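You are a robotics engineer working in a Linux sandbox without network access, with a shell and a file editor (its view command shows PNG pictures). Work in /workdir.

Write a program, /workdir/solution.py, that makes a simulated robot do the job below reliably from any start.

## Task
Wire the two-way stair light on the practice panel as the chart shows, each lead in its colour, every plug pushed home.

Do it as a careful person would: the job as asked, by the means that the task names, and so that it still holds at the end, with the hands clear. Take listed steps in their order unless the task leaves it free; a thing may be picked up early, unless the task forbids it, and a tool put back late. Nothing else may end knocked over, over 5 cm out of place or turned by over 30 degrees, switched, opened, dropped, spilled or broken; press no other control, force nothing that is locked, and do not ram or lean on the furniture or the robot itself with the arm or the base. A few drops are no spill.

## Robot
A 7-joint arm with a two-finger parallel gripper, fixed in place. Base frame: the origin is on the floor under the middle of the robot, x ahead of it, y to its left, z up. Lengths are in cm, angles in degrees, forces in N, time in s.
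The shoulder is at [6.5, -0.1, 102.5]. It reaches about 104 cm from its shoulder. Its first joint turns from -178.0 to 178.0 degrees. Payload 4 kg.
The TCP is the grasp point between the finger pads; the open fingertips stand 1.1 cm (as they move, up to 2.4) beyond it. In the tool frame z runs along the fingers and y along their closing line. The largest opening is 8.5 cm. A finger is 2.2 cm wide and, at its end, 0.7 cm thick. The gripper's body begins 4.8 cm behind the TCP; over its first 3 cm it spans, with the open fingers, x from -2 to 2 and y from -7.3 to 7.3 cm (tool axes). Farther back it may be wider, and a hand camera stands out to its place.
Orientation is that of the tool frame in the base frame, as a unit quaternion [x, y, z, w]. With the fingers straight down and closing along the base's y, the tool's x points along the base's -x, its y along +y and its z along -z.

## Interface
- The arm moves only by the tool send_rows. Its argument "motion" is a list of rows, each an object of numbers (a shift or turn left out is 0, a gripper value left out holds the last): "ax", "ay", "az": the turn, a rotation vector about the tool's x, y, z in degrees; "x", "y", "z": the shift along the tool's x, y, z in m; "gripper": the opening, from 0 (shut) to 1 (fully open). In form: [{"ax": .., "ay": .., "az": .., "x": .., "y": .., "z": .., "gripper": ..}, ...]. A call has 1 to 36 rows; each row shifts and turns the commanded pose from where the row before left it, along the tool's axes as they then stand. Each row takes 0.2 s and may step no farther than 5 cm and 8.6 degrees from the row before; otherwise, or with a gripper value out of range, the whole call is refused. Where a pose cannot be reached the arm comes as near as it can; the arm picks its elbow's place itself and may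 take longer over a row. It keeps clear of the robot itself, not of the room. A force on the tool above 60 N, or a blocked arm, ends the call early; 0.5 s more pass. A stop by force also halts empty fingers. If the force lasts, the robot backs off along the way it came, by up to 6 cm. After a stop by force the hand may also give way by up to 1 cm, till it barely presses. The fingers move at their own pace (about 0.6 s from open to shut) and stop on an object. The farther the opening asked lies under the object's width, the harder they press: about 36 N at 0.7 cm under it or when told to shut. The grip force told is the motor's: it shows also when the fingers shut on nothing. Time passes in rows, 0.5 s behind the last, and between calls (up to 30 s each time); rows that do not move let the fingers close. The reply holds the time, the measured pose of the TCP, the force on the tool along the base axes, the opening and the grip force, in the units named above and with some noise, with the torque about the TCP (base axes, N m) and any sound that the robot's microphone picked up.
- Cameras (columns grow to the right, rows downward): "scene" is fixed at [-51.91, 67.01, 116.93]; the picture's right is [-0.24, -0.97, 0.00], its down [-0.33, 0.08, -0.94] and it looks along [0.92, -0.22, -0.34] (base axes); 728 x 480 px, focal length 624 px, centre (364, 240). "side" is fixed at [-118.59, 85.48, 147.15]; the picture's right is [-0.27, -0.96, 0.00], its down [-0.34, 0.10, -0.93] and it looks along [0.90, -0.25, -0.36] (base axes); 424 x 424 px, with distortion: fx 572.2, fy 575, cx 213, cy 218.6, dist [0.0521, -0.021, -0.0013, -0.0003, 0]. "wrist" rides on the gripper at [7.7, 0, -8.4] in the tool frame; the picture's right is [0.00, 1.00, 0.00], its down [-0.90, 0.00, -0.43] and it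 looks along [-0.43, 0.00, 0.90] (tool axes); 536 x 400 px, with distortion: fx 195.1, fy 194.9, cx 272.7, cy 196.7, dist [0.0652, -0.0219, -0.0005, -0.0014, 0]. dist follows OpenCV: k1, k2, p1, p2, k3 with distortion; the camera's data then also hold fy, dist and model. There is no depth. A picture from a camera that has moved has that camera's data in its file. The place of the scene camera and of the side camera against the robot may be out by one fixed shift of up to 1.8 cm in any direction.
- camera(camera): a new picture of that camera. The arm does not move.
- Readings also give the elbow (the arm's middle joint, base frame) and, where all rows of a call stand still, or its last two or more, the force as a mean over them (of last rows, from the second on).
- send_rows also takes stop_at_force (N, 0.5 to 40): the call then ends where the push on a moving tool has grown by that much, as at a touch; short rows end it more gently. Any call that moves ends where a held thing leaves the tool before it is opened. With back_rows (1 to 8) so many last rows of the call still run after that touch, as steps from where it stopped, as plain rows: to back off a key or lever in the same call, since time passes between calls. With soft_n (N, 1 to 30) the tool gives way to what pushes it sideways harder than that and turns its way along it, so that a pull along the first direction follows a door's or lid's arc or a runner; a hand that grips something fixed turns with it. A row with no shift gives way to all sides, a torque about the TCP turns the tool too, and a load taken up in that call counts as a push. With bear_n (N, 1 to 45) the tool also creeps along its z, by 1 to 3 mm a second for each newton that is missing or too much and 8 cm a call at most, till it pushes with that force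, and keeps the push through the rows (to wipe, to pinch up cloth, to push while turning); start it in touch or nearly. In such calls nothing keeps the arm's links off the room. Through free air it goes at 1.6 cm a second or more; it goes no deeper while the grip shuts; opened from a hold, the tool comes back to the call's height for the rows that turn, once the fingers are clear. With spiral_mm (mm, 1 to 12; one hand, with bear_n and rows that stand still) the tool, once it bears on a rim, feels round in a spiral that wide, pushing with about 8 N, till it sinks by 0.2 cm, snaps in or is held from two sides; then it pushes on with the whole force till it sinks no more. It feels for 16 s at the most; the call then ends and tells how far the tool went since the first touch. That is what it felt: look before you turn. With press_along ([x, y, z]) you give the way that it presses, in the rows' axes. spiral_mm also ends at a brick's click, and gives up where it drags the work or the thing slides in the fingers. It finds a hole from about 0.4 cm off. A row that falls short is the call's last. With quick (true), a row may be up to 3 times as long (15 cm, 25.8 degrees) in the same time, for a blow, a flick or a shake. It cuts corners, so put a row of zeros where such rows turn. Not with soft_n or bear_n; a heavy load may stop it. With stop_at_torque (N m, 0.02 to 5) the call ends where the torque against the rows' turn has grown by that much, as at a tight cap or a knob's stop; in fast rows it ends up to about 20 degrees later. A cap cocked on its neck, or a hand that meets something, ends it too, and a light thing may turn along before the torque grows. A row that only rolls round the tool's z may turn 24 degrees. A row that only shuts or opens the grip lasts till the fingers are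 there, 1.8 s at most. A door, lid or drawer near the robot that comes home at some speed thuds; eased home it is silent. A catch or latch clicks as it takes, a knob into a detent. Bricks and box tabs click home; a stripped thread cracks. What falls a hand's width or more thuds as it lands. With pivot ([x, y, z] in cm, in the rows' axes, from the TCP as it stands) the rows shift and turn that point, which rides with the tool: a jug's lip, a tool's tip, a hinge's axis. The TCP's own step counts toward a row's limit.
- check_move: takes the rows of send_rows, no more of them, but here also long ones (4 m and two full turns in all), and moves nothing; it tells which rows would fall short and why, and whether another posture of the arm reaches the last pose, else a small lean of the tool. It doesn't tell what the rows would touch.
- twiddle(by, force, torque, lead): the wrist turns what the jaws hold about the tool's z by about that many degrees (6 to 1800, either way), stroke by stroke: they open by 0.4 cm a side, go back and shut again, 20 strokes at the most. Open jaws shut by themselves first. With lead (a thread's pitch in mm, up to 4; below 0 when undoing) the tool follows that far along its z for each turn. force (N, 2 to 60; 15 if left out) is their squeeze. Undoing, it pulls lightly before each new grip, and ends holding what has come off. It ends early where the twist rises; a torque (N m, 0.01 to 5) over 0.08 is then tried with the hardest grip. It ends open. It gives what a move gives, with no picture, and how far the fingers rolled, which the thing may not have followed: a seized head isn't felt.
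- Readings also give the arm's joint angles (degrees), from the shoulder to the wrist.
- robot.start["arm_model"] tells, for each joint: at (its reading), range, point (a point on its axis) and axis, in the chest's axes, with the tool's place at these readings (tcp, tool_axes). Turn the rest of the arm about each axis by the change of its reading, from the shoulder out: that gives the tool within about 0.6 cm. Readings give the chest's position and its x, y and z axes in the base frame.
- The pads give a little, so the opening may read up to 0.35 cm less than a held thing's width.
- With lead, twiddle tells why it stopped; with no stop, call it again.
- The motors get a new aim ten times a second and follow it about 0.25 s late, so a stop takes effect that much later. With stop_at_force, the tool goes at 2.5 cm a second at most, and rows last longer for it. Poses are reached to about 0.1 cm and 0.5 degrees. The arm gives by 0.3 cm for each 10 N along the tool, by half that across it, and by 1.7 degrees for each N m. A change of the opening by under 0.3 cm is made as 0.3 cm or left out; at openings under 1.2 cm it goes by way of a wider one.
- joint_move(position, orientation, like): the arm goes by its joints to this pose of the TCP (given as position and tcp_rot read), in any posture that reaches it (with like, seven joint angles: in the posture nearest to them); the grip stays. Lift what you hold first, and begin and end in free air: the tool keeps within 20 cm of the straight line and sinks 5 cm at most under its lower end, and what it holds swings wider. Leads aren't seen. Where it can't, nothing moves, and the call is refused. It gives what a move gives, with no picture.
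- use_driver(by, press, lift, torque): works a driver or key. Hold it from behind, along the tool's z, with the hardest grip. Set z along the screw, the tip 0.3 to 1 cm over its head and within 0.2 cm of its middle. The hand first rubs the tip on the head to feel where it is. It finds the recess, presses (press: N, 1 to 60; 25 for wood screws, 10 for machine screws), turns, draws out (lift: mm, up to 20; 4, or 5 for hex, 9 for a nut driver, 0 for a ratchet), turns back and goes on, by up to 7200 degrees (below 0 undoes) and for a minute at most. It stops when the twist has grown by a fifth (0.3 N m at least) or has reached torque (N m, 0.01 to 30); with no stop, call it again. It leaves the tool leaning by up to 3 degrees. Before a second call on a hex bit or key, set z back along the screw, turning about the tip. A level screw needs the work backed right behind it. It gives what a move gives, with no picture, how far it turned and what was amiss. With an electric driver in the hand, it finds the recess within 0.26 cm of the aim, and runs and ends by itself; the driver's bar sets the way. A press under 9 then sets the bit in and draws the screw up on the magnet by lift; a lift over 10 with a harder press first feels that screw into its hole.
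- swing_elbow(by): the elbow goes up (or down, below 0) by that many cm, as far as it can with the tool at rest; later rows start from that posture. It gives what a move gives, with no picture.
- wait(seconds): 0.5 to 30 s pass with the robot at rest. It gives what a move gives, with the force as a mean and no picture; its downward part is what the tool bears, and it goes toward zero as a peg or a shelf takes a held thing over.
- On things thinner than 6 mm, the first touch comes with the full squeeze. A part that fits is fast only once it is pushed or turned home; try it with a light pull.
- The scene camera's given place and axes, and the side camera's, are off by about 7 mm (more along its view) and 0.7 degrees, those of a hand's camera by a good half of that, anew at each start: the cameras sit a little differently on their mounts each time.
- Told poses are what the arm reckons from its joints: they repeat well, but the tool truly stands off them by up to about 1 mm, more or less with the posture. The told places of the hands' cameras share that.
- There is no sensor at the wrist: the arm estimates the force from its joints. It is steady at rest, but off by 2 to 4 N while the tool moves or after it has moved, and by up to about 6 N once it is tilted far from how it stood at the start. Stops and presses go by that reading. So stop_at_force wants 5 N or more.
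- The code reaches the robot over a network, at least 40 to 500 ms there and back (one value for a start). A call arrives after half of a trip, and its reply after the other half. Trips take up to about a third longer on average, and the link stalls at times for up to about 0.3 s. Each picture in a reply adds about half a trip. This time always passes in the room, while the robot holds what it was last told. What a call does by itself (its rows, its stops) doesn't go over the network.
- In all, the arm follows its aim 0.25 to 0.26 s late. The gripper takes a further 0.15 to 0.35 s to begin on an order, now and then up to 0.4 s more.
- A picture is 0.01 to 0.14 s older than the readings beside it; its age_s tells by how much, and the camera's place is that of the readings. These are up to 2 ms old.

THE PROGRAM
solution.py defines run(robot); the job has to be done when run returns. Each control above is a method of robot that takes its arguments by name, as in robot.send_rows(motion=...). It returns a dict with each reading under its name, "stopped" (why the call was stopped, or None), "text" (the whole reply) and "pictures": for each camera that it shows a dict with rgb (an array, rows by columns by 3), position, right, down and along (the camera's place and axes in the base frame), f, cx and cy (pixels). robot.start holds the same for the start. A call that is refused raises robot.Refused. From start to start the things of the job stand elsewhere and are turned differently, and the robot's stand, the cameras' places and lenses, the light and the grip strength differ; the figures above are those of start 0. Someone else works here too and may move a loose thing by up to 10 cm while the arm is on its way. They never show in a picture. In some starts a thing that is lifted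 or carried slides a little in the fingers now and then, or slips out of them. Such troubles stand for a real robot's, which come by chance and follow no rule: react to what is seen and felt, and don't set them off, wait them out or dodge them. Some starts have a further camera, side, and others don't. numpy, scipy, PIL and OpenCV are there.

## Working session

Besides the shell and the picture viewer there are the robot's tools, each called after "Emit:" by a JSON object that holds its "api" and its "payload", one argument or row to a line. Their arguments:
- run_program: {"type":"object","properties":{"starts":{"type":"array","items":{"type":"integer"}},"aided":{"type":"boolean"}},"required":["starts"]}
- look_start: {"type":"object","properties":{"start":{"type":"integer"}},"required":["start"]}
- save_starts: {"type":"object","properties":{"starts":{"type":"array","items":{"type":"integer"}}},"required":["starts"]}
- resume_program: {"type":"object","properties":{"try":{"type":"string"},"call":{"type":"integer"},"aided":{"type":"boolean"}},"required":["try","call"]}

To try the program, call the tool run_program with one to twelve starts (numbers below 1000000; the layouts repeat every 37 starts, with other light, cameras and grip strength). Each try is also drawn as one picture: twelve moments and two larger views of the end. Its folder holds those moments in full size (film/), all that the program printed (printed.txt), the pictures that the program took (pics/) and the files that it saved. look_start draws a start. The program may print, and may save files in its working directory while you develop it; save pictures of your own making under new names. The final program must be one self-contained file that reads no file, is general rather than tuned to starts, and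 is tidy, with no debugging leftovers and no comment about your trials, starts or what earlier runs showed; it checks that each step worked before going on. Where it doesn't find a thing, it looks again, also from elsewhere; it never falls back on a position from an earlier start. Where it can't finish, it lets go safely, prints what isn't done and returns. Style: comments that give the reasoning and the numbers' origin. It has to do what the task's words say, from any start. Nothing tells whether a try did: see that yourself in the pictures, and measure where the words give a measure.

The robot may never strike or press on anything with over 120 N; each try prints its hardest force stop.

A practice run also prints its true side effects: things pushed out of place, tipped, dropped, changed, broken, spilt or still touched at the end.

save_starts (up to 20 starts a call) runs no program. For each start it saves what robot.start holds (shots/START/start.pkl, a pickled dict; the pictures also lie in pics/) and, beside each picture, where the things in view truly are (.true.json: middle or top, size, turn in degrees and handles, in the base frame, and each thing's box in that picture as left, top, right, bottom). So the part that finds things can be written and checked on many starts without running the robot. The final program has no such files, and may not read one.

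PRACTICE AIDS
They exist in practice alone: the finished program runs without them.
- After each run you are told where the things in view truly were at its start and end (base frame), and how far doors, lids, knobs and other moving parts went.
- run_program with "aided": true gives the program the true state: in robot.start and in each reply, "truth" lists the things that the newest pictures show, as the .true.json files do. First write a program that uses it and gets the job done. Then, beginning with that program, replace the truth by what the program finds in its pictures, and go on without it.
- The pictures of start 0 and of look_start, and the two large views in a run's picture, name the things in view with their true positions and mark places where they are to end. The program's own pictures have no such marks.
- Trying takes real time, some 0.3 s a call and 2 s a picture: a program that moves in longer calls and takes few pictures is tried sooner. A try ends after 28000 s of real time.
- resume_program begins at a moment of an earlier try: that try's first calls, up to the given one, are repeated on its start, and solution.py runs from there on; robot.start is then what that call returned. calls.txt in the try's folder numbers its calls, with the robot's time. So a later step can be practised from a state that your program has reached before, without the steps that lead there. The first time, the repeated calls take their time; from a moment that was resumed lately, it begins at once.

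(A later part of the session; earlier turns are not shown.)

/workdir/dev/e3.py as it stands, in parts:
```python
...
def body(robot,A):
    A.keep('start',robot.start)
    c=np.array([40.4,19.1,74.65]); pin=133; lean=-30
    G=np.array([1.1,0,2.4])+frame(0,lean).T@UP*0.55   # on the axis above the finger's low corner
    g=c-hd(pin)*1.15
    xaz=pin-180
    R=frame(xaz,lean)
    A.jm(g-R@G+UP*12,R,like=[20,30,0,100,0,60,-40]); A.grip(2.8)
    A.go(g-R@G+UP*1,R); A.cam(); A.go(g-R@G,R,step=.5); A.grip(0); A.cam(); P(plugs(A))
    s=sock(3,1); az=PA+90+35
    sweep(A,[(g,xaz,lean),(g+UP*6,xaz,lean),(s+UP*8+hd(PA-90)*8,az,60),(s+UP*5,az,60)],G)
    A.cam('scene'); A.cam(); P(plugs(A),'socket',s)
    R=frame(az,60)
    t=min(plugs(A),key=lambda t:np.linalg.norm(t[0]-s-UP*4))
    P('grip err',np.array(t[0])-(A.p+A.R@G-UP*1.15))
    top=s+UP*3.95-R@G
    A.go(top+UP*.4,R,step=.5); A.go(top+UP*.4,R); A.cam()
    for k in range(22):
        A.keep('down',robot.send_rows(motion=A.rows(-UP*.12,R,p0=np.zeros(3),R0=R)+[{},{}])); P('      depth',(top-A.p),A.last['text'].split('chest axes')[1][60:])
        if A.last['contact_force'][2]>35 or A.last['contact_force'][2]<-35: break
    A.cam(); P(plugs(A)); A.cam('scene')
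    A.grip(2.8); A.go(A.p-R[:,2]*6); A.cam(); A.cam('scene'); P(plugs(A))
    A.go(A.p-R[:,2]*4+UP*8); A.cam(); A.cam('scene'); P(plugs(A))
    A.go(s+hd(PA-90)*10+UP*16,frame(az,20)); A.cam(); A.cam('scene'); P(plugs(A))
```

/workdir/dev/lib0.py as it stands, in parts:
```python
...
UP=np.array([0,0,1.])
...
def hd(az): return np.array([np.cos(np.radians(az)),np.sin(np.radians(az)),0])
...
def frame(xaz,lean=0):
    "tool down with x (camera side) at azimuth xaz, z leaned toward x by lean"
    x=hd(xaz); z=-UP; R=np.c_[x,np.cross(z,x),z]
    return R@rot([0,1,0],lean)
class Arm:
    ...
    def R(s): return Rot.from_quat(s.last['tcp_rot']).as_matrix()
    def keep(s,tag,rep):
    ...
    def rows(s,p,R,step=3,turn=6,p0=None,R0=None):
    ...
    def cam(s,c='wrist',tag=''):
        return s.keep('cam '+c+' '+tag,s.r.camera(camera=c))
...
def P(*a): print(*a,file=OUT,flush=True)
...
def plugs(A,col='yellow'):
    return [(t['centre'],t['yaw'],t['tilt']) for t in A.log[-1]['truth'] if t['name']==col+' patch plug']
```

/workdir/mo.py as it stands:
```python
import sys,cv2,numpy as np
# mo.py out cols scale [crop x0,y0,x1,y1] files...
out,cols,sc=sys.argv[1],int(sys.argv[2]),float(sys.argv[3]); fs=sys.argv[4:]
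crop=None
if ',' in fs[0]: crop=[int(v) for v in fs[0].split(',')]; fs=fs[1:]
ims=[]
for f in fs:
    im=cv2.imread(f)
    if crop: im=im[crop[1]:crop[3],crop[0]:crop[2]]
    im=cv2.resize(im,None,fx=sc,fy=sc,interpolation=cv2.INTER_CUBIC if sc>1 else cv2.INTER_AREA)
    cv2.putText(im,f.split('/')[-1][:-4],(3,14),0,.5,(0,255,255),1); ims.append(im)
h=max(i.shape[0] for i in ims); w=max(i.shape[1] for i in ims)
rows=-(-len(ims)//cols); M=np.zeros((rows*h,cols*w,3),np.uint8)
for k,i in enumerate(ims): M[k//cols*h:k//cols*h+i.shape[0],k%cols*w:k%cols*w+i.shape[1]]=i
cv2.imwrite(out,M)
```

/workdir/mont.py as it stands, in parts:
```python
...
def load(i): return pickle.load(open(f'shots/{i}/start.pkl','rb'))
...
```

```bash
cd /workdir; R=runs/006_start14; sed -e 's/ stop None//' -e 's/ q \[.*\]$//' $R/out.txt | grep -v " cam " | cut -c1-200; python3 mo.py v/a.png 3 1 $(ls $R/pics/*_wrist.png | tail -6); python3 mo.py v/b.png 3 1.6 250,130,600,400 $(ls $R/pics/*_scene.png | tail -5)
```

```text
0 start t 0.0 p [23.63, 39.44, 103.64] F [0.0, 0.0, 0.0] M [0.0, 0.0, 0.0] w 8.53 0.1
1 jm t 8.8 p [41.29, 18.07, 88.74] F [1.9, -0.2, 3.2] M [-0.04, 0.23, -0.19] w 8.53 0.0
2 grip t 10.2 p [41.31, 18.09, 88.72] F [0.5, 0.5, 1.0] M [-0.04, 0.16, -0.2] w 2.76 0.0
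3 go t 11.6 p [41.44, 18.04, 77.76] F [0.6, 0.0, 1.9] M [0.06, 0.09, -0.04] w 2.76 0.1
   err [ 0.09 -0.04  0.03] [-0.03 -0.21 -0.13]
5 go t 12.9 p [41.29, 18.05, 76.71] F [2.7, 0.7, 1.1] M [-0.08, 0.4, 0.1] w 2.76 0.0
   err [-0.06 -0.03 -0.02] [-0.15  0.3   0.5 ]
6 grip t 14.1 p [41.3, 18.05, 76.72] F [2.9, 0.7, 1.3] M [-0.09, 0.42, 0.12] w 1.28 29.1
[([31.8, 29.9, 74.6], 40.0, 90), ([34.8, 32.5, 74.6], 40.0, 90), ([43.3, 21.8, 74.6], -137.0, 90), ([40.4, 19.1, 74.6], -137.0, 90)]
8 sweep t 21.5 p [52.92, 25.96, 83.34] F [1.9, 0.5, 1.2] M [0.17, 0.18, 0.12] w 1.28 28.9
   err [0.   0.07 0.09] [ 0.03  0.29 -0.3 ]
[([31.8, 29.9, 74.6], 40.0, 90), ([34.8, 32.5, 74.6], 40.0, 90), ([44.4, 25.5, 76.7], -12.0, 18), ([53.3, 28.0, 81.9], -10.0, 1)] socket [53.29 27.94 78.  ]
grip err [ 0.01 -0.01 -0.05]
11 go t 22.8 p [52.86, 25.84, 82.6] F [2.6, -0.1, 1.5] M [0.26, 0.28, 0.23] w 1.28 28.6
   err [-0.06 -0.05  0.  ] [-0.01 -0.1   0.04]
12 go t 23.5 p [53.0, 25.93, 82.55] F [2.8, -0.2, -0.6] M [0.51, 0.25, 0.25] w 1.28 29.1
   err [ 0.08  0.04 -0.05] [-0.09 -0.11  0.18]
14 down t 24.8 p [52.96, 25.91, 82.44] F [3.1, -0.4, 0.7] M [0.38, 0.26, 0.3] w 1.28 28.9
      depth [-0.04 -0.02 -0.24] 
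15 down t 26.0 p [52.99, 25.93, 82.34] F [3.9, 0.0, 0.5] M [0.41, 0.31, 0.38] w 1.28 29.1
      depth [-0.07 -0.04 -0.14] 
16 down t 27.2 p [52.98, 25.93, 82.21] F [3.4, -0.4, 0.5] M [0.43, 0.31, 0.34] w 1.28 29.0
      depth [-0.06 -0.04 -0.01] 
17 down t 28.4 p [52.96, 25.93, 82.11] F [2.8, 0.4, 0.7] M [0.32, 0.27, 0.26] w 1.28 28.8
      depth [-0.04 -0.04  0.09] 
18 down t 29.6 p [52.97, 25.93, 82.0] F [3.0, -0.6, 1.7] M [0.24, 0.31, 0.29] w 1.28 28.6
      depth [-0.05 -0.04  0.2 ] 
19 down t 30.8 p [52.94, 25.95, 81.91] F [2.5, 0.5, 2.3] M [0.28, 0.29, 0.26] w 1.28 28.4
      depth [-0.02 -0.06  0.29] 
20 down t 31.9 p [52.95, 25.94, 81.76] F [2.5, 3.0, 4.3] M [0.24, 0.25, 0.23] w 1.28 28.9
      depth [-0.03 -0.05  0.44] 
21 down t 33.1 p [52.94, 25.97, 81.7] F [2.1, 0.9, 5.1] M [0.19, 0.26, 0.2] w 1.28 28.9
      depth [-0.02 -0.08  0.5 ] 
22 down t 34.3 p [52.93, 25.94, 81.62] F [1.8, 0.9, 6.0] M [0.31, 0.26, 0.18] w 1.28 28.8
      depth [-0.01 -0.05  0.58] 
23 down t 35.5 p [52.94, 25.95, 81.47] F [1.2, 0.9, 5.3] M [0.17, 0.22, 0.08] w 1.28 28.5
      depth [-0.02 -0.06  0.73] 
24 down t 36.7 p [52.94, 25.97, 81.3] F [2.4, -0.3, 4.0] M [0.32, 0.28, 0.28] w 1.28 29.3
      depth [-0.02 -0.08  0.9 ] 
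25 down t 37.8 p [52.94, 25.96, 81.27] F [2.2, -0.6, 4.7] M [0.32, 0.28, 0.29] w 1.28 28.9
      depth [-0.02 -0.07  0.93] 
26 down t 39.0 p [52.93, 25.96, 81.2] F [2.2, -0.5, 6.1] M [0.31, 0.29, 0.27] w 1.28 29.1
      depth [-0.01 -0.07  1.  ] 
27 down t 40.2 p [52.94, 25.96, 81.13] F [1.9, -1.5, 7.6] M [0.39, 0.27, 0.31] w 1.28 28.8
      depth [-0.02 -0.07  1.07] , 1.0]]
28 down t 41.4 p [52.94, 25.95, 81.11] F [1.6, -1.7, 8.3] M [0.39, 0.27, 0.31] w 1.28 28.9
      depth [-0.02 -0.06  1.09] , 1.0]]
29 down t 42.5 p [52.96, 25.96, 81.06] F [1.1, -1.0, 9.4] M [0.34, 0.24, 0.25] w 1.28 28.9
      depth [-0.04 -0.07  1.14] , 1.0]]
30 down t 43.7 p [52.94, 25.94, 80.98] F [0.4, -1.3, 10.9] M [0.33, 0.22, 0.22] w 1.28 28.3
      depth [-0.02 -0.05  1.22] , 1.0]]
31 down t 44.9 p [52.94, 25.93, 80.96] F [0.2, -1.4, 11.7] M [0.34, 0.22, 0.22] w 1.28 28.5
      depth [-0.02 -0.04  1.24] , 1.0]]
32 down t 46.1 p [52.93, 25.93, 80.74] F [-0.2, -1.0, 10.3] M [0.25, 0.16, 0.13] w 1.28 29.0
      depth [-0.01 -0.04  1.46] , 1.0]]
33 down t 47.2 p [52.95, 25.95, 80.63] F [-0.2, -1.1, 10.6] M [0.25, 0.17, 0.1] w 1.28 28.7
      depth [-0.03 -0.06  1.57] , 1.0]]
heard: snap
34 down t 48.4 p [52.94, 25.95, 80.57] F [0.2, -1.9, 11.3] M [0.38, 0.22, 0.19] w 1.28 29.2
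      depth [-0.02 -0.06  1.63] , 1.0]]
35 down t 49.6 p [52.94, 25.95, 80.56] F [-0.4, -2.5, 14.0] M [0.39, 0.24, 0.2] w 1.28 28.7
      depth [-0.02 -0.06  1.64] , 1.0]]
[([31.8, 29.9, 74.6], 40.0, 90), ([34.8, 32.5, 74.6], 40.0, 90), ([44.3, 25.3, 76.6], -10.0, 23), ([53.3, 28.0, 79.2], -10.0, 0)]
38 grip t 51.3 p [52.93, 25.94, 80.54] F [1.6, -0.4, 2.3] M [0.2, 0.21, 0.16] w 2.81 0.1
39 go t 52.4 p [52.06, 20.82, 83.08] F [1.9, 0.3, 0.5] M [0.3, 0.2, 0.23] w 2.81 0.0
   err [ 0.06 -0.01 -0.46] [-0.05 -0.46 -0.15]
[([31.8, 29.9, 74.6], 40.0, 90), ([34.8, 32.5, 74.6], 40.0, 90), ([44.3, 25.3, 76.6], -10.0, 23), ([53.3, 28.0, 79.2], -10.0, 0)]
42 go t 54.0 p [51.48, 17.45, 93.07] F [2.0, 0.9, 0.7] M [0.27, 0.26, 0.07] w 2.81 0.0
   err [ 0.04  0.04 -0.01] [-0.11 -0.11  0.02]
[([31.8, 29.9, 74.6], 40.0, 90), ([34.8, 32.5, 74.6], 40.0, 90), ([44.3, 25.3, 76.6], -10.0, 23), ([53.3, 28.0, 79.2], -10.0, 0)]
45 go t 56.2 p [46.25, 20.97, 94.04] F [3.2, -1.0, 0.2] M [0.23, 0.47, 0.08] w 2.81 0.0
   err [0.07 0.07 0.04] [-0.2  -0.03  0.16]
[([31.8, 29.9, 74.6], 40.0, 90), ([34.8, 32.5, 74.6], 40.0, 90), ([44.3, 25.3, 76.6], -10.0, 23), ([53.3, 28.0, 79.2], -10.0, 0)]
```

View /workdir/v/a.png

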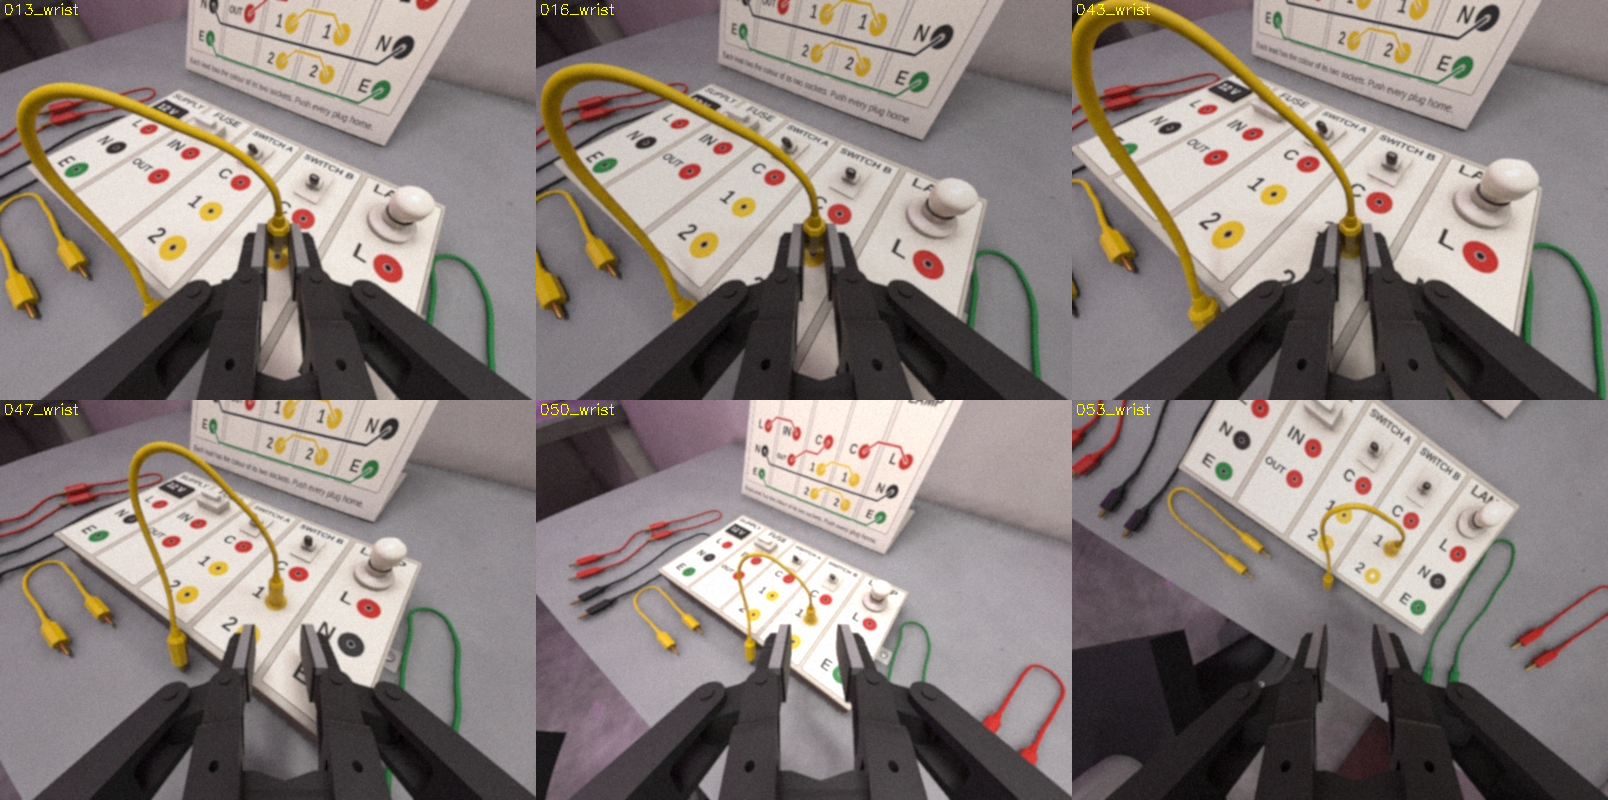

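View /workdir/v/b.png

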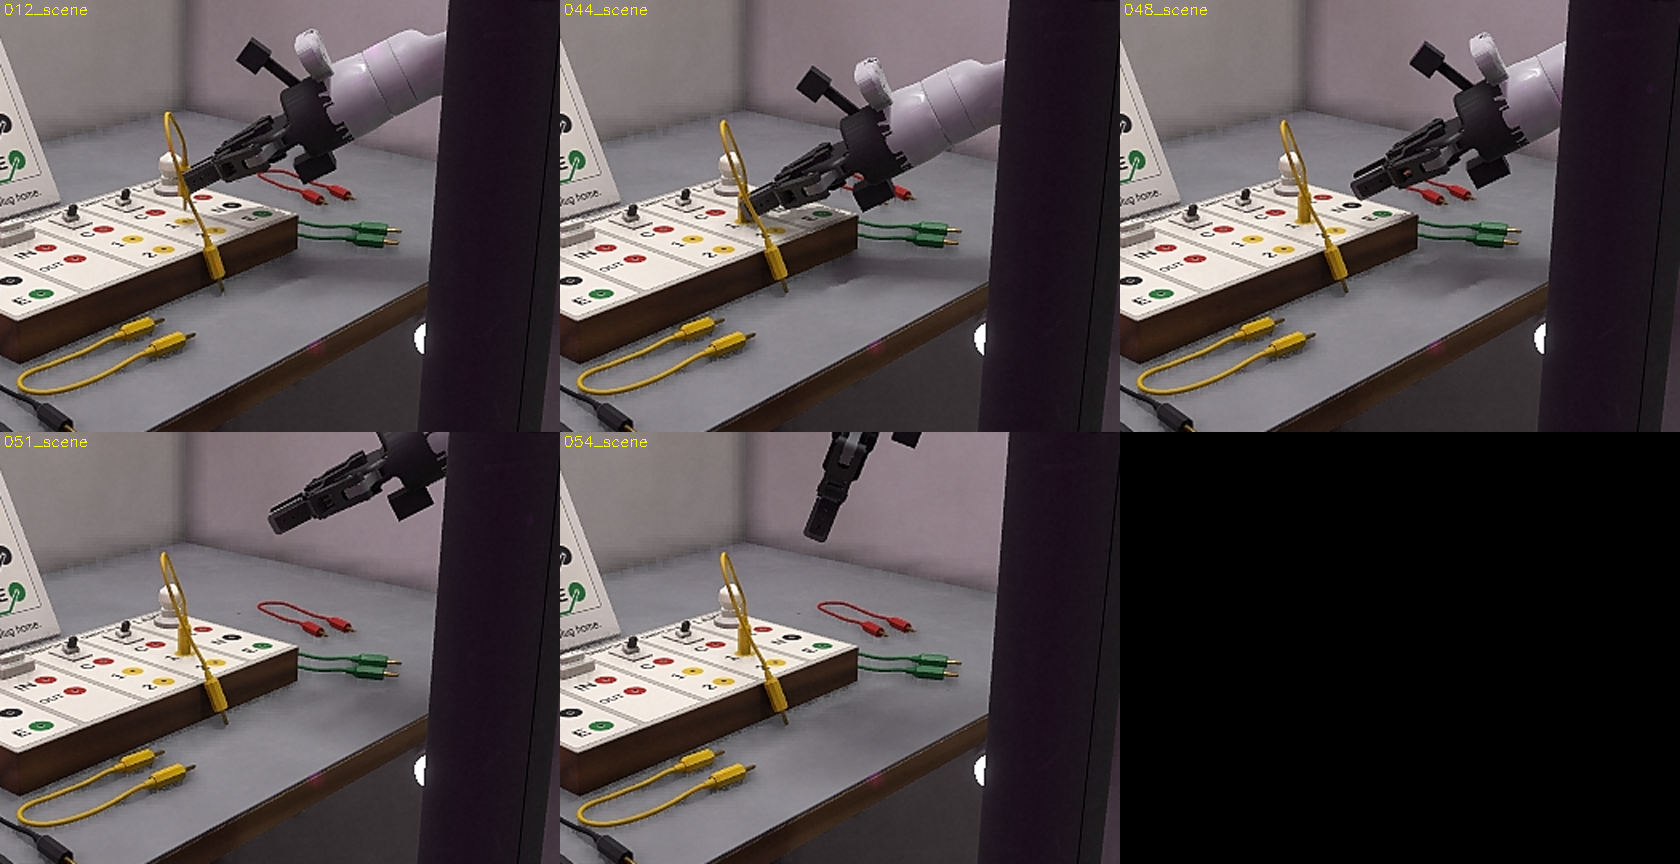

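```bash
cd /workdir/dev; python3 - <<'E'
s=open('e3.py').read()
s=s[:s.index("    top=s+UP*3.95")]
s+='''    cmd=[s+UP*5-R@G,R]
    def mv(p,Rn,step=2,tag='mv',**kw):
        rep=A.keep(tag,robot.send_rows(motion=A.rows(p,Rn,step,5,cmd[0],cmd[1]),**kw)); cmd[:]=[p,Rn]
        if rep['stopped']: cmd[:]=[A.p,A.R]
        return rep
    def tail(): return A.last['text'].split('chest axes')[1].split('\\n',1)[1:] 
    def held():
        A.cam(); t=min(plugs(A),key=lambda t:np.linalg.norm(t[0]-s-UP*4)); return np.array(t[0])-(A.p+A.R@(G+frame(0,60).T@-UP*1.15)),t[1:]
    P(robot.check_move(motion=[{'z':.1},{'z':.5},{'ay':90},{'x':-.3}]))
    P(robot.check_move(motion=[{'z':-.02},{'az':20}]))
    for off,tilt in [((.1,0),0),((.2,0),0),((.3,0),0),((0,.2),0),((0,-.3),0),((0,0),8),((0,0),-8)]:
        Rn=frame(az,60+tilt); tip=G+R.T@-UP*3.95; o=hd(az)*off[0]+hd(az+90)*off[1]
        top=s+o-Rn@tip
        mv(top+UP*.5,Rn); mv(top+UP*.5+(top+UP*.5-A.p),Rn)
        mv(cmd[0]-UP*1.5,Rn,step=.1,stop_at_force=8)
        P('   ==',off,tilt,'depth',top-A.p,tail(),held())
        mv(top+UP*1.0,Rn,step=.5)
    for off in [(.4,0),(-.3,.3)]:
        Rn=R; o=hd(az)*off[0]+hd(az+90)*off[1]; top=s+o-Rn@tip
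        mv(top+UP*.2,Rn)
        A.keep('spiral',robot.send_rows(motion=[{}]*10,bear_n=20,spiral_mm=6,press_along=[float(v) for v in R.T@-UP]))
        P('   ==',off,'depth',top-A.p,tail(),A.last['stopped'],held(),{k:v for k,v in A.last.items() if k not in('text','truth','pictures')})
        p0=A.p; A.keep('still',robot.send_rows(motion=[{}]*3)); P(A.p-p0)
        cmd[:]=[A.p,A.R]; mv(A.p+UP*3,Rn,step=.3); P(tail(),held())
'''
open('e4.py','w').write(s)
E
cat lib0.py e4.py > ../solution.py
```

```text
(no output)
```

Emit:
{"api": "run_program", "payload": {
  "starts": [14],
  "aided": true
}}

```text
start 14: the program ran to its end; ended at 94 s after 59 calls; force stops 0; side effects: sw lead yellow4 b is still touched; picture: runs/007_start14/film.png
truly, at the start (base frame, cm): red patch lead middle [32.1, 61.5, 74.3]; red patch plug middle [23.4, 59.7, 74.6], turned -65.0 degrees; red patch plug middle [25.1, 56.1, 74.6], turned -65.0 degrees; red patch lead middle [19.8, 54.0, 74.3]; red patch plug middle [13.1, 50.4, 74.6], turned -67.0 degrees; red patch plug middle [14.6, 46.7, 74.6], turned -67.0 degrees; red patch lead middle [80.2, 13.6, 74.3]; red patch plug middle [71.6, 11.7, 74.6], turned -64.0 degrees; red patch plug middle [73.3, 8.1, 74.6], turned -64.0 degrees; yellow patch lead middle [28.1, 37.4, 74.3]; yellow patch plug middle [31.8, 29.9, 74.6], turned 40.0 degrees; yellow patch plug middle [34.8, 32.5, 74.6], turned 40.0 degrees; yellow patch lead middle [47.4, 14.6, 74.3]; yellow patch plug middle [43.3, 21.8, 74.6], turned -137.0 degrees; yellow patch plug middle [40.4, 19.1, 74.6], turned -137.0 degrees; black patch lead middle [27.8, 48.7, 74.3]
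truly, at the end (base frame, cm): red patch lead middle [32.1, 61.5, 74.3]; red patch plug middle [23.4, 59.7, 74.6], turned -65.0 degrees; red patch plug middle [25.1, 56.1, 74.6], turned -65.0 degrees; red patch lead middle [19.8, 54.0, 74.3]; red patch plug middle [13.1, 50.4, 74.6], turned -67.0 degrees; red patch plug middle [14.6, 46.7, 74.6], turned -67.0 degrees; red patch lead middle [80.2, 13.6, 74.3]; red patch plug middle [71.6, 11.7, 74.6], turned -64.0 degrees; red patch plug middle [73.3, 8.1, 74.6], turned -64.0 degrees; yellow patch lead middle [28.1, 37.4, 74.3]; yellow patch plug middle [31.8, 29.9, 74.6], turned 40.0 degrees; yellow patch plug middle [34.8, 32.5, 74.6], turned 40.0 degrees; yellow patch lead middle [47.7, 29.5, 85.7]; yellow patch plug middle [44.2, 25.1, 76.4], turned -20.0 degrees; yellow patch plug middle [53.4, 27.9, 82.0], turned -10.0 degrees; black patch lead middle [27.8, 48.7, 74.3]
```

```bash
cd /workdir; R=$(ls -d runs/* | tail -1); sed -e 's/ stop None//' -e 's/ q \[[^]]*\]//' $R/out.txt | grep -v " cam " | tail -n +11 | cut -c1-900
```

```text
   err [0.   0.07 0.09] [ 0.03  0.29 -0.3 ]
[([31.8, 29.9, 74.6], 40.0, 90), ([34.8, 32.5, 74.6], 40.0, 90), ([44.4, 25.5, 76.7], -12.0, 18), ([53.3, 28.0, 81.9], -10.0, 1)] socket [53.29 27.94 78.  ]
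grip err [ 0.01 -0.01 -0.05]
{'stopped': None, 'text': 'would fall short: row 2, 3, 4 (row 2: joint 4 at its end (1 is at the shoulder); short by 7.2 cm and 0.0 degrees; no clear posture reaches the last pose from here)', 'would fall short': 'row 2, 3, 4 (row 2: joint 4 at its end (1 is at the shoulder); short by 7.2 cm and 0.0 degrees; no clear posture reaches the last pose from here)', 'truth': [{'name': 'red patch lead', 'centre': [32.1, 61.5, 74.3], 'corners': [[25.8, 60.8, 74.6], [27.5, 57.2, 74.6], [37.0, 62.2, 74.2], [35.9, 65.0, 74.2]], 'top_z': 74.7}, {'name': 'red patch plug', 'centre': [23.4, 59.7, 74.6], 'size': [1.3, 1.3, 5.6], 'yaw': -65.0, 'tilt': 90, 'foot_top_z': [74.0, 75.3]}, {'name': 'red patch plug', 'centre': [25.1, 56.1, 74.6], 'size': [1.3, 1.3, 5.6], 'yaw': -65.0, 'tilt': 90, 'foot_top_z': [74.0, 75.3]}, {'name': 'red patch lead', 'centre': [19.8, 54.0, 74.3], 'corners': [[20.6, 59.3, 74.2],
{'stopped': None, 'text': 'every row is in reach', 'every row is in reach': '', 'truth': [{'name': 'red patch lead', 'centre': [32.1, 61.5, 74.3], 'corners': [[25.8, 60.8, 74.6], [27.5, 57.2, 74.6], [37.0, 62.2, 74.2], [35.9, 65.0, 74.2]], 'top_z': 74.7}, {'name': 'red patch plug', 'centre': [23.4, 59.7, 74.6], 'size': [1.3, 1.3, 5.6], 'yaw': -65.0, 'tilt': 90, 'foot_top_z': [74.0, 75.3]}, {'name': 'red patch plug', 'centre': [25.1, 56.1, 74.6], 'size': [1.3, 1.3, 5.6], 'yaw': -65.0, 'tilt': 90, 'foot_top_z': [74.0, 75.3]}, {'name': 'red patch lead', 'centre': [19.8, 54.0, 74.3], 'corners': [[20.6, 59.3, 74.2], [15.5, 51.4, 74.6], [17.0, 47.7, 74.6], [22.9, 57.5, 74.2]], 'top_z': 74.7}, {'name': 'red patch plug', 'centre': [13.1, 50.4, 74.6], 'size': [1.3, 1.3, 5.6], 'yaw': -67.0, 'tilt': 90, 'foot_top_z': [74.0, 75.3]}, {'name': 'red patch plug', 'centre': [14.6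, 46.7, 74.6], 'size': [1
11 mv t 22.7 p [52.92, 26.0, 82.71] F [1.9, -0.5, 1.9] M [0.21, 0.2, 0.21] w 1.28 28.5
12 mv t 23.5 p [52.93, 25.98, 82.75] F [1.8, -0.5, 2.0] M [0.21, 0.19, 0.2] w 1.28 28.7
13 mv t 27.1 p [52.93, 25.95, 81.28] F [2.5, -0.7, 4.0] M [0.32, 0.22, 0.32] w 1.28 28.6
   == (0.1, 0) 0 depth [0.   0.04 0.92] [] (array([-0., -0.,  0.]), (-10.0, 1))
15 mv t 28.8 p [52.9, 25.95, 83.21] F [2.5, 1.1, -2.9] M [0.67, 0.19, 0.26] w 1.28 28.3
16 mv t 29.5 p [52.99, 26.06, 82.71] F [3.2, 0.1, 0.6] M [0.28, 0.3, 0.33] w 1.28 28.4
17 mv t 30.3 p [52.88, 26.06, 82.73] F [3.3, 0.7, 1.1] M [0.19, 0.3, 0.3] w 1.28 28.9
18 mv t 33.9 p [52.95, 26.03, 81.33] F [0.4, -2.3, 6.2] M [0.15, 0.3, 0.12] w 1.28 28.9
   == (0.2, 0) 0 depth [0.   0.06 0.87] [] (array([-0.02,  0.02,  0.05]), (-10.0, 2))
20 mv t 35.6 p [52.9, 25.98, 83.24] F [1.0, -0.1, -0.6] M [0.45, 0.19, 0.11] w 1.28 28.5
21 mv t 36.3 p [53.0, 26.12, 82.69] F [3.0, -2.1, 0.2] M [0.47, 0.33, 0.47] w 1.28 28.7
22 mv t 37.1 p [52.98, 26.26, 82.7] F [2.1, -1.0, -0.3] M [0.44, 0.23, 0.33] w 1.28 28.6
23 mv t 40.7 p [52.97, 26.15, 81.64] F [3.2, -1.1, 1.0] M [0.43, 0.37, 0.34] w 1.28 28.2 stop stopped in row 15: the force on the tool changed by as much 
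   == (0.3, 0) 0 depth [0.   0.04 0.56] ["stopped in row 15: the force on the tool changed by as much as was asked; the commanded pose now lies on the row's line, as far along as the tool got"] (array([-0.04, -0.  ,  0.04]), (-10.0, 4))
25 mv t 42.2 p [52.98, 26.18, 83.23] F [3.1, 1.1, -0.2] M [0.38, 0.29, 0.22] w 1.28 28.8
26 mv t 43.0 p [52.66, 25.97, 82.69] F [2.8, 1.3, 1.0] M [0.19, 0.29, 0.2] w 1.28 28.8
27 mv t 43.7 p [52.78, 25.96, 82.69] F [2.6, 1.2, 0.2] M [0.3, 0.26, 0.19] w 1.28 28.6
28 mv t 46.3 p [52.69, 25.85, 82.18] F [2.9, 0.9, 1.1] M [0.34, 0.21, 0.21] w 1.28 29.0 stop stopped in row 10: the force on the tool changed by as much 
   == (0, 0.2) 0 depth [0.03 0.08 0.02] ["stopped in row 10: the force on the tool changed by as much as was asked; the commanded pose now lies on the row's line, as far along as the tool got"] (array([ 0.04, -0.09,  0.03]), (-10.0, 4))
30 mv t 47.6 p [52.82, 25.95, 83.2] F [0.5, -0.1, -1.5] M [0.52, 0.09, -0.1] w 1.28 28.9
31 mv t 48.5 p [53.29, 25.92, 82.67] F [1.9, -0.9, 1.9] M [0.14, 0.27, 0.18] w 1.28 28.7
32 mv t 49.3 p [53.29, 25.81, 82.78] F [2.7, -0.3, 0.6] M [0.22, 0.33, 0.23] w 1.28 28.9
33 mv t 52.0 p [53.24, 25.8, 82.16] F [3.1, -0.9, 2.8] M [0.14, 0.37, 0.38] w 1.28 28.9 stop stopped in row 11: the force on the tool changed by as much 
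   == (0, -0.3) 0 depth [-0.03  0.04  0.04] ["stopped in row 11: the force on the tool changed by as much as was asked; the commanded pose now lies on the row's line, as far along as the tool got"] (array([-0.  , -0.05,  0.03]), (-10.0, 4))
35 mv t 53.3 p [53.23, 25.92, 83.16] F [3.1, -0.4, 0.1] M [0.35, 0.37, 0.3] w 1.28 28.4
36 mv t 54.3 p [52.89, 25.34, 82.35] F [2.3, 1.2, 0.9] M [0.24, 0.26, 0.09] w 1.28 28.6
37 mv t 55.1 p [52.71, 25.35, 82.34] F [2.9, 0.8, 1.1] M [0.26, 0.32, 0.18] w 1.28 28.5
38 mv t 58.1 p [52.74, 25.32, 81.86] F [2.8, -0.3, 0.1] M [0.55, 0.27, 0.19] w 1.28 28.6 stop stopped in row 12: the force on the tool changed by as much 
   == (0, 0) 8 depth [0.08 0.02 0.01] ["stopped in row 12: the force on the tool changed by as much as was asked; the commanded pose now lies on the row's line, as far along as the tool got"] (array([ 0.05, -0.04,  0.02]), (-11.0, 4))
40 mv t 59.4 p [52.85, 25.4, 82.87] F [2.0, 0.1, -0.1] M [0.43, 0.28, 0.03] w 1.28 28.8
41 mv t 60.7 p [53.03, 26.54, 82.94] F [0.8, -1.2, -0.4] M [0.55, 0.24, -0.06] w 1.28 28.5
42 mv t 61.5 p [52.99, 26.56, 82.94] F [0.9, -1.6, 0.0] M [0.55, 0.25, -0.05] w 1.28 29.2
43 mv t 64.2 p [52.98, 26.49, 82.42] F [2.4, -0.6, 1.5] M [0.38, 0.45, 0.06] w 1.28 28.8 stop stopped in row 11: the force on the tool changed by as much 
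   == (0, 0) -8 depth [ 0.04 -0.    0.03] ["stopped in row 11: the force on the tool changed by as much as was asked; the commanded pose now lies on the row's line, as far along as the tool got"] (array([-0.01, -0.11,  0.07]), (-10.0, 12))
45 mv t 65.8 p [53.06, 26.52, 83.44] F [0.9, -0.9, 0.9] M [0.4, 0.29, -0.03] w 1.28 29.0
46 mv t 66.7 p [53.05, 26.29, 82.42] F [3.6, -0.6, 0.9] M [0.24, 0.5, 0.38] w 1.28 28.9
47 spiral t 71.7 p [52.93, 25.92, 80.28] F [3.5, -0.4, 3.0] M [0.06, 0.36, 0.33] w 1.28 28.9 stop stopped in row 10: it sank and bears again, or is held from 
   == (0.4, 0) depth [0.06 0.37 1.92] ['heard: snap\nstopped in row 10: it sank and bears again, or is held from two sides; the commanded pose is now the measured one'] stopped in row 10: it sank and bears again, or is held from two sides; the commanded pose is now the measured one (array([-0.02, -0.1 ,  0.08]), (-10.0, 0)) {'stopped': 'stopped in row 10: it sank and bears again, or is held from two sides; the commanded pose is now the measured one', 't': 71.7, 'position': [52.93, 25.92, 80.28], 'tcp_rot': [0.642, 0.538, 0.419, -0.351], 'contact_force': [3.5, -0.4, 3.0], 'mean force': [1.7, -2.14, 10.78], 'moment': [0.06, 0.36, 0.33], 'grip_width': 1.28, 'grip_force': 28.9, 'joint angles': [-13.7, 61.5, -15.7, 109.4, 93.1, -52.3, -11.4], 'elbow': [41.68, -9.29, 122.7], "joints allow a turn about the tool's z of": [160.0, -250.0], 'the tool went since the first touch': [-0.07, -0.32, -1.4
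49 still t 73.0 p [52.93, 25.92, 80.28] F [3.3, 0.0, 2.6] M [0.05, 0.36, 0.34] w 1.28 28.9
[0. 0. 0.]
50 mv t 75.6 p [53.01, 25.97, 83.29] F [1.9, -0.1, -1.4] M [0.51, 0.29, 0.12] w 1.28 28.6
['heard: pop'] (array([ 0.03, -0.11,  0.01]), (-10.0, 5))
52 mv t 76.5 p [52.63, 25.58, 82.33] F [2.8, 0.0, 1.1] M [0.15, 0.48, 0.29] w 1.28 28.7
53 spiral t 89.8 p [52.97, 25.92, 80.29] F [1.9, -0.1, 0.9] M [0.3, 0.22, 0.1] w 1.28 29.2 stop stopped in row 10: it sank and bears again, or is held from 
   == (-0.3, 0.3) depth [-0.4  -0.27  1.91] ['heard: snap\nstopped in row 10: it sank and bears again, or is held from two sides; the commanded pose is now the measured one'] stopped in row 10: it sank and bears again, or is held from two sides; the commanded pose is now the measured one (array([-0.02, -0.08,  0.13]), (-9.0, 0)) {'stopped': 'stopped in row 10: it sank and bears again, or is held from two sides; the commanded pose is now the measured one', 't': 89.8, 'position': [52.97, 25.92, 80.29], 'tcp_rot': [0.643, 0.548, 0.408, -0.347], 'contact_force': [1.9, -0.1, 0.9], 'mean force': [2.21, -0.81, 8.8], 'moment': [0.3, 0.22, 0.1], 'grip_width': 1.28, 'grip_force': 29.2, 'joint angles': [-13.2, 60.5, -15.6, 108.6, 95.1, -51.2, -14.0], 'elbow': [41.49, -8.9, 123.3], "joints allow a turn about the tool's z of": [160.0, -250.0], 'the tool went since the first touch': [0.38, 0.3, -1.82]
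55 still t 91.1 p [52.97, 25.92, 80.3] F [1.8, 0.2, 0.4] M [0.3, 0.22, 0.09] w 1.28 28.7
[0.   0.   0.01]
56 mv t 93.7 p [52.99, 25.93, 83.24] F [3.2, 0.5, -0.1] M [0.25, 0.44, 0.27] w 1.28 28.5
['heard: pop'] (array([ 0.04, -0.07,  0.16]), (-10.0, 4))
```

```bash
cd /workdir/dev; df -h /workdir | tail -1; cat > p1.py <<'E'
import pickle,cv2,numpy as np,itertools,time
from scipy.optimize import least_squares
from scipy.spatial.transform import Rotation as Rot
np.set_printoptions(precision=2,suppress=True,linewidth=150)
def K(p): return np.array([[p['f'],0,p['cx']],[0,p.get('fy',p['f']),p['cy']],[0,0,1]])
def Rc(p): return np.c_[p['right'],p['down'],p['along']]
COL='rrrrrkryykgyyg'
CR=np.array([(c,0) for c in range(5)]+[(c,1) for c in range(5)]+[(0,2),(2,2),(3,2),(4,2)])
G=np.c_[(CR[:,0]-2)*7.4,(1-CR[:,1])*4.2]
def blobs(p):
    im=cv2.GaussianBlur(p['rgb'].astype(np.float32),(0,0),.7)
    w=np.median(im.reshape(-1,3)[im.sum(2).ravel()>np.percentile(im.sum(2),97)],0); r,g,b=(im/w).transpose(2,0,1)
    out=[]
    for k,m in dict(r=(r-np.maximum(g,b)>.25*r+.05)&(g-b<.4*(r-b)),y=(g-b>.22*g+.04)&(r>.9*g)&(g-b>.4*(r-b)),g=(g-np.maximum(r,b)>.12*g+.02)).items():
        n,lab,st,ce=cv2.connectedComponentsWithStats(cv2.morphologyEx(m.astype(np.uint8),cv2.MORPH_CLOSE,np.ones((3,3))))
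        out+=[(k,ce[i]) for i in range(1,n) if 6<=st[i,4]<900 and st[i,4]>.4*st[i,2]*st[i,3]]
    return np.array([o[0] for o in out]),np.array([o[1] for o in out])
def find(p):
    k,uv=blobs(p)
    n=cv2.undistortPoints(uv.reshape(-1,1,2),K(p),np.array(p.get('dist',np.zeros(5)),float)).reshape(-1,2)
    r=np.c_[n,np.ones(len(n))]@Rc(p).T; c=np.array(p['position']); ok=r[:,2]<-.1; k,uv,r=k[ok],uv[ok],r[ok]
    Z=(c+r*((78-c[2])/r[:,2])[:,None])[:,:2]@[1,1j]; g=G@[1,1j]; col=np.array(list(COL)); best=(0,)
    same=col[:,None]==k[None]
    for a,b in itertools.combinations(range(14),2):
        if abs(g[a]-g[b])<8: continue
        i,j=np.nonzero(same[a][:,None]&same[b][None]); s=(Z[j]-Z[i])/(g[b]-g[a]); m=(abs(s)>.75)&(abs(s)<1.3)
        if not m.any(): continue
        s=s[m]; o=Z[i[m]]-s*g[a]; D=np.where(same,abs((o[:,None]+s[:,None]*g)[:,:,None]-Z),9); d=D.min(2); sc=np.exp(-(d/.7)**2).sum(1); q=sc.argmax()
        if sc[q]>best[0]: best=(sc[q],o[q],s[q],D[q].argmin(1),d[q])
    return best,uv
if __name__=='__main__':
  res={}
  for i in range(27):
    d=pickle.load(open(f'../shots/{i}/start.pkl','rb')); s=''
    for cam,p in d['pictures'].items():
        b,uv=find(p)
        if b[0]>0: s+=' | %s %4.1f o=%5.1f,%5.1f a=%4.0f s=%.2f'%(cam[:2],b[0],b[1].real,b[1].imag,np.degrees(np.angle(b[2])),abs(b[2]))
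        if cam=='scene':
            o=b[1]; loc=(6-o)/(b[2]/abs(b[2])); t=' robot at %.0f,%.0f'%(loc.real,loc.imag); res[i]=(b,uv)
    print(i,s,t)
  pickle.dump(res,open('p1.pkl','wb'))
E
python3 p1.py
```

```text
/dev/vda        252G  1.6G   80G   2% /
0  | sc 11.0 o= 52.5, 42.1 a= -43 s=1.09 | wr 11.9 o= 44.7, 44.3 a= -45 s=1.01 | si  7.6 o= 51.0, 41.8 a= -45 s=1.03  robot at -6,-62
1  | sc 11.9 o= 61.0, 31.6 a= -45 s=1.02 | wr 10.0 o= 62.4, 32.8 a= -46 s=1.00 | si  3.9 o= 68.7, 29.4 a= -45 s=1.05  robot at -16,-61
2  | sc 12.0 o= 53.6, 34.1 a= -45 s=1.02 | wr 11.9 o= 55.0, 33.6 a= -45 s=1.00 | si  9.9 o= 55.0, 32.6 a= -45 s=1.01  robot at -10,-58
3  | sc 11.9 o= 51.1, 31.7 a= -45 s=1.04 | wr 12.0 o= 47.9, 32.2 a= -45 s=0.99 | si  6.8 o= 50.1, 31.3 a= -45 s=1.01  robot at -9,-54
4  | sc 11.9 o= 48.9, 37.6 a= -45 s=1.04 | wr 12.0 o= 47.6, 33.1 a= -45 s=0.99 | si 10.8 o= 51.8, 32.4 a= -45 s=1.04  robot at -4,-57
5  | sc 11.8 o= 50.9, 39.6 a= -45 s=1.04 | wr 11.9 o= 48.2, 40.4 a= -45 s=1.00 | si  4.4 o=102.7, 55.9 a= -34 s=1.29  robot at -3,-60
6  | sc 11.8 o= 54.2,-12.2 a= -89 s=1.07 | wr 12.0 o= 52.2, -5.7 a= -90 s=1.01 | si  3.9 o= 84.8, -5.9 a=-102 s=1.19  robot at -13,-48
7  | sc 11.9 o= 37.6, 34.6 a= -45 s=1.01 | wr 11.0 o= 36.9, 36.4 a= -45 s=0.99 | si  7.7 o= 37.4, 36.4 a= -46 s=1.00  robot at 2,-47
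8  | sc 12.0 o= 58.9, 30.6 a= -44 s=1.00 | wr 11.9 o= 59.4, 29.6 a= -44 s=1.02 | si 11.9 o= 60.0, 31.2 a= -44 s=1.01  robot at -17,-59
9  | sc 11.9 o= 51.2, 27.4 a= -45 s=1.02 | wr 12.0 o= 47.6, 25.9 a= -45 s=0.99 | si  4.9 o= 95.1, 35.5 a= -60 s=1.23  robot at -13,-51
10  | sc 11.9 o= 51.1, 41.6 a= -46 s=1.00 | wr 10.9 o= 50.7, 44.1 a= -45 s=0.99 | si  2.6 o= 91.1, 58.0 a= -33 s=1.15  robot at -1,-61
11  | sc 12.0 o= 43.6, 41.3 a= -45 s=1.02 | wr 12.0 o= 41.0, 39.9 a= -45 s=1.00 | si  4.1 o= 92.3, 51.5 a= -44 s=1.26  robot at 2,-56
12  | sc 12.0 o= 46.8, 43.7 a= -45 s=1.01 | wr  9.9 o= 44.8, 44.7 a= -45 s=1.01 | si  3.9 o= 83.6, 56.7 a= -40 s=1.16  robot at 2,-60
13  | sc 12.0 o= 39.9, 41.7 a= -45 s=1.02 | wr 12.0 o= 41.1, 39.9 a= -45 s=1.00 | si 11.8 o= 41.8, 40.2 a= -46 s=1.01  robot at 6,-53
14  | sc 11.7 o= 48.0, 34.1 a= -45 s=0.99 | wr 11.0 o= 48.6, 33.4 a= -45 s=1.02 | si  3.6 o= 73.0, 58.5 a= -46 s=1.14  robot at -5,-54
15  | sc 11.8 o= 45.5, 37.3 a= -45 s=1.00 | wr 12.0 o= 44.0, 36.2 a= -45 s=0.99 | si  3.8 o= 78.2, 47.9 a= -50 s=1.14  robot at -1,-54
16  | sc 11.6 o= 52.8, 29.1 a= -45 s=1.00 | wr 11.9 o= 50.9, 30.4 a= -45 s=0.99 | si  4.8 o= 53.8, 26.8 a= -45 s=1.03  robot at -13,-54
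17  | sc 11.9 o= 51.4, 35.2 a= -46 s=1.00 | wr  8.0 o= 51.4, 36.4 a= -44 s=0.99 | si 11.7 o= 53.0, 35.7 a= -45 s=1.02  robot at -7,-57
18  | sc 11.9 o= 55.7, 43.5 a= -45 s=1.05 | wr 11.9 o= 50.4, 43.7 a= -45 s=0.98 | si  5.9 o= 51.4, 43.5 a= -46 s=1.00  robot at -4,-66
19  | sc 11.9 o= 58.7, 33.2 a= -45 s=1.02 | wr 12.0 o= 54.4, 33.0 a= -45 s=1.00 | si  7.8 o= 56.8, 32.8 a= -45 s=1.00  robot at -14,-61
20  | sc 11.9 o= 61.2, 32.6 a= -45 s=1.01 | wr 11.9 o= 62.2, 33.9 a= -45 s=0.99 | si  4.9 o= 92.1, 46.1 a= -42 s=1.12  robot at -16,-62
21  | sc 11.8 o= 57.1, 39.1 a= -45 s=1.03 | wr 10.9 o= 54.9, 40.1 a= -45 s=0.98 | si 11.8 o= 52.8, 39.8 a= -45 s=0.98  robot at -8,-64
22  | sc 11.4 o= 52.4, 39.3 a= -45 s=1.07 | wr 12.0 o= 48.3, 39.6 a= -45 s=1.00 | si  8.4 o= 52.2, 41.4 a= -45 s=1.03  robot at -5,-61
23  | sc  9.4 o= 42.8, 33.4 a= -45 s=1.01 | wr 12.0 o= 40.8, 33.1 a= -45 s=1.00 | si  3.7 o= 76.6, 53.8 a= -45 s=1.22  robot at -2,-50
24  | sc 12.0 o= 54.1, 29.6 a= -45 s=1.04 | wr 10.9 o= 51.7, 29.8 a= -45 s=1.00 | si  5.8 o= 54.4, 30.2 a= -45 s=1.02  robot at -13,-55
25  | sc 12.0 o= 57.8, 32.9 a= -46 s=1.02 | wr 12.0 o= 54.7, 32.9 a= -45 s=0.98 | si  5.1 o= 94.8, 46.0 a= -45 s=1.28  robot at -13,-60
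26  | sc 11.7 o= 39.7, 32.4 a= -46 s=0.98 | wr  8.0 o= 40.7, 32.9 a= -45 s=0.99 | si 10.5 o= 46.9, 28.4 a= -44 s=1.05  robot at -0,-47
```

```bash
cd /workdir/dev; cat > p2.py <<'E'
from p1 import *
res=pickle.load(open('p1.pkl','rb'))
def cam(i):
    p=pickle.load(open(f'../shots/{i}/start.pkl','rb'))['pictures']['scene']; b,uv=res[i]; ok=b[4]<.6
    _,r,t=cv2.solvePnP(np.c_[G,np.zeros(14)][ok],uv[b[3]][ok],K(p),None,flags=cv2.SOLVEPNP_SQPNP)
    return p,cv2.Rodrigues(r)[0],t.ravel(),uv
p,R,t,uv=cam(2)
def pix(x,y): return np.array([170+(x-1)/3,(y-1)/3])
dots=np.array([pix(*q) for q in [(826,233),(964,283),(1105,334),(1248,385),(1393,437),(802,306),(936,355),(1073,403),(1212,454),(1353,505),(779,376),(1043,469),(1178,519),(1314,569)]])
cor=np.array([pix(657,424),pix(1334,671),pix(1623,221)])
def chart(t,uv):
    x,y,a,tilt=t[:4]; ex=np.array([np.cos(a),np.sin(a),0]); ey=np.array([-np.sin(a),np.cos(a),0])*np.sin(tilt)+np.array([0,0,np.cos(tilt)])
    return np.array([x,y,-4])+uv[:,:1]*ex+uv[:,1:]*ey
def pr(X): q=(X@R.T+t)@K(p).T; return q[:,:2]/q[:,2:]
def f(v):
    D=np.c_[v[4]+(CR[:,0]-2)*v[6],v[5]+(1-CR[:,1])*v[7]]; C=np.array([[-v[8],0],[v[8],0],[v[8],v[9]]])
    return np.r_[(pr(chart(v,D))-dots).ravel(),(pr(chart(v,C))-cor).ravel()]
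s=least_squares(f,[10,20,0,.4,0,10,7,4,20,28]); print(s.x,np.degrees(s.x[2:4]),abs(s.fun).max())
v=s.x; D=np.c_[v[4]+(CR[:,0]-2)*v[6],v[5]+(1-CR[:,1])*v[7]]
col=np.array(list(COL))
for i in range(27):
    p,R,t,_=cam(i); k,uv=blobs(p)
    im=cv2.GaussianBlur(p['rgb'].astype(np.float32),(0,0),1.5); r,g,b=im.transpose(2,0,1); S=im.sum(2)+30
    M=dict(r=(r-g)/S,y=(g-b)/S,g=(g-r)/S*2)
    xs,ys,As=np.meshgrid(np.arange(-20,20,.5),np.arange(8,36,.5),np.radians(np.arange(-36,36,2)),indexing='ij'); sc=0
    for (u,w),c in zip(D,col):
        if c=='k': continue
        h=w*np.sin(v[3]); X=np.stack([xs+u*np.cos(As)-h*np.sin(As),ys+u*np.sin(As)+h*np.cos(As),0*xs-4+w*np.cos(v[3])],-1).reshape(-1,3); q=np.round(pr(X)).astype(int)
        sc=sc+np.clip(M[c][np.clip(q[:,1],0,479),np.clip(q[:,0],0,727)],0,.15)
    j=sc.argmax(); print(i,xs.ravel()[j],ys.ravel()[j],np.degrees(As.ravel()[j]).round(),(sc[j]/.15).round(1),end=' | ')
# panel outline and fittings from start 14 wrist views
L=pickle.load(open('../runs/004_start14/log.pkl','rb')); d,X=pickle.load(open('ba0.pkl','rb'))
ex=(X[4]-X[0]); ex/=np.linalg.norm(ex); B=np.c_[ex,np.cross([0,0,1],ex),[0,0,1]]
def ray(li,uv):
    p=L[li]['pictures']['wrist']; R=Rc(p); c=np.array(p['position'])+R@d[:3]; R=R@Rot.from_rotvec(d[3:6]).as_matrix()
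    n=cv2.undistortPoints(np.array(uv,float).reshape(-1,1,2),K(p),np.array(p['dist'])).reshape(2); r=R@np.r_[n,1]
    return (c-X[7])@B,r@B/np.linalg.norm(r)
def tri(*o):
    A=0;b=0
    for c,r in o: Pm=np.eye(3)-np.outer(r,r); A=A+Pm; b=b+Pm@c
    return np.linalg.solve(A,b)
print()
for uv in [(39,66),(487,17),(86,293),(488,252)]: c,r=ray(6,uv); print('corner',c-r*c[2]/r[2])
print('lamp',tri(ray(6,(490,58)),ray(8,(478,195)),ray(4,(436,15))),'swA',tri(ray(6,(266,103)),ray(8,(375,86)),ray(4,(267,59))),'swB',tri(ray(6,(361,94)),ray(8,(418,144)),ray(4,(343,49))),'fuse',tri(ray(6,(172,104)),ray(4,(192,59))))
E
python3 p2.py; cd ..; python3 mo.py v/a.png 2 5 270,190,470,310 runs/004_start14/pics/000_scene.png
```

```text
[12.14 21.33 -0.07  0.54  1.02 10.78  8.02  4.68 21.12 30.09] [-3.81 30.75] 0.5005337616677679
0 -3.5 21.5 4.0 12.0 | 1 -6.5 22.5 -14.0 11.9 | 2 11.5 21.0 -4.0 12.0 | 3 5.5 21.5 8.0 12.0 | 4 3.0 17.5 -14.0 12.0 | 5 -2.0 18.0 10.0 12.0 | 6 -12.5 22.0 -12.0 12.0 | 7 7.0 16.5 -12.0 12.0 | 8 -11.5 23.0 4.0 12.0 | 9 5.5 18.5 -14.0 12.0 | 10 7.5 20.5 12.0 10.8 | 11 1.5 22.0 0.0 12.0 | 12 10.5 21.5 4.0 12.0 | 13 9.0 23.5 -6.0 12.0 | 14 -11.0 22.5 -2.0 12.0 | 15 8.5 20.5 -6.0 12.0 | 16 -1.0 21.0 10.0 12.0 | 17 5.5 22.5 8.0 12.0 | 18 -2.5 22.5 8.0 12.0 | 19 -12.5 16.5 2.0 12.0 | 20 6.0 17.5 2.0 12.0 | 21 8.5 23.5 0.0 12.0 | 22 -7.5 22.5 10.0 12.0 | 23 -6.0 15.5 0.0 11.6 | 24 -6.0 18.0 -4.0 12.0 | 25 -6.0 14.5 0.0 12.0 | 26 -3.0 21.5 -18.0 12.0 | 
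corner [-19.24  12.81   0.  ]
corner [17.37 12.72  0.  ]
corner [-19.19  -7.02   0.  ]
corner [17.37 -6.81  0.  ]
lamp [13.57  8.14  3.74] swA [-0.95  7.79  1.  ] swB [6.81 7.89 0.69] fuse [-8.4   8.38  1.18]
```

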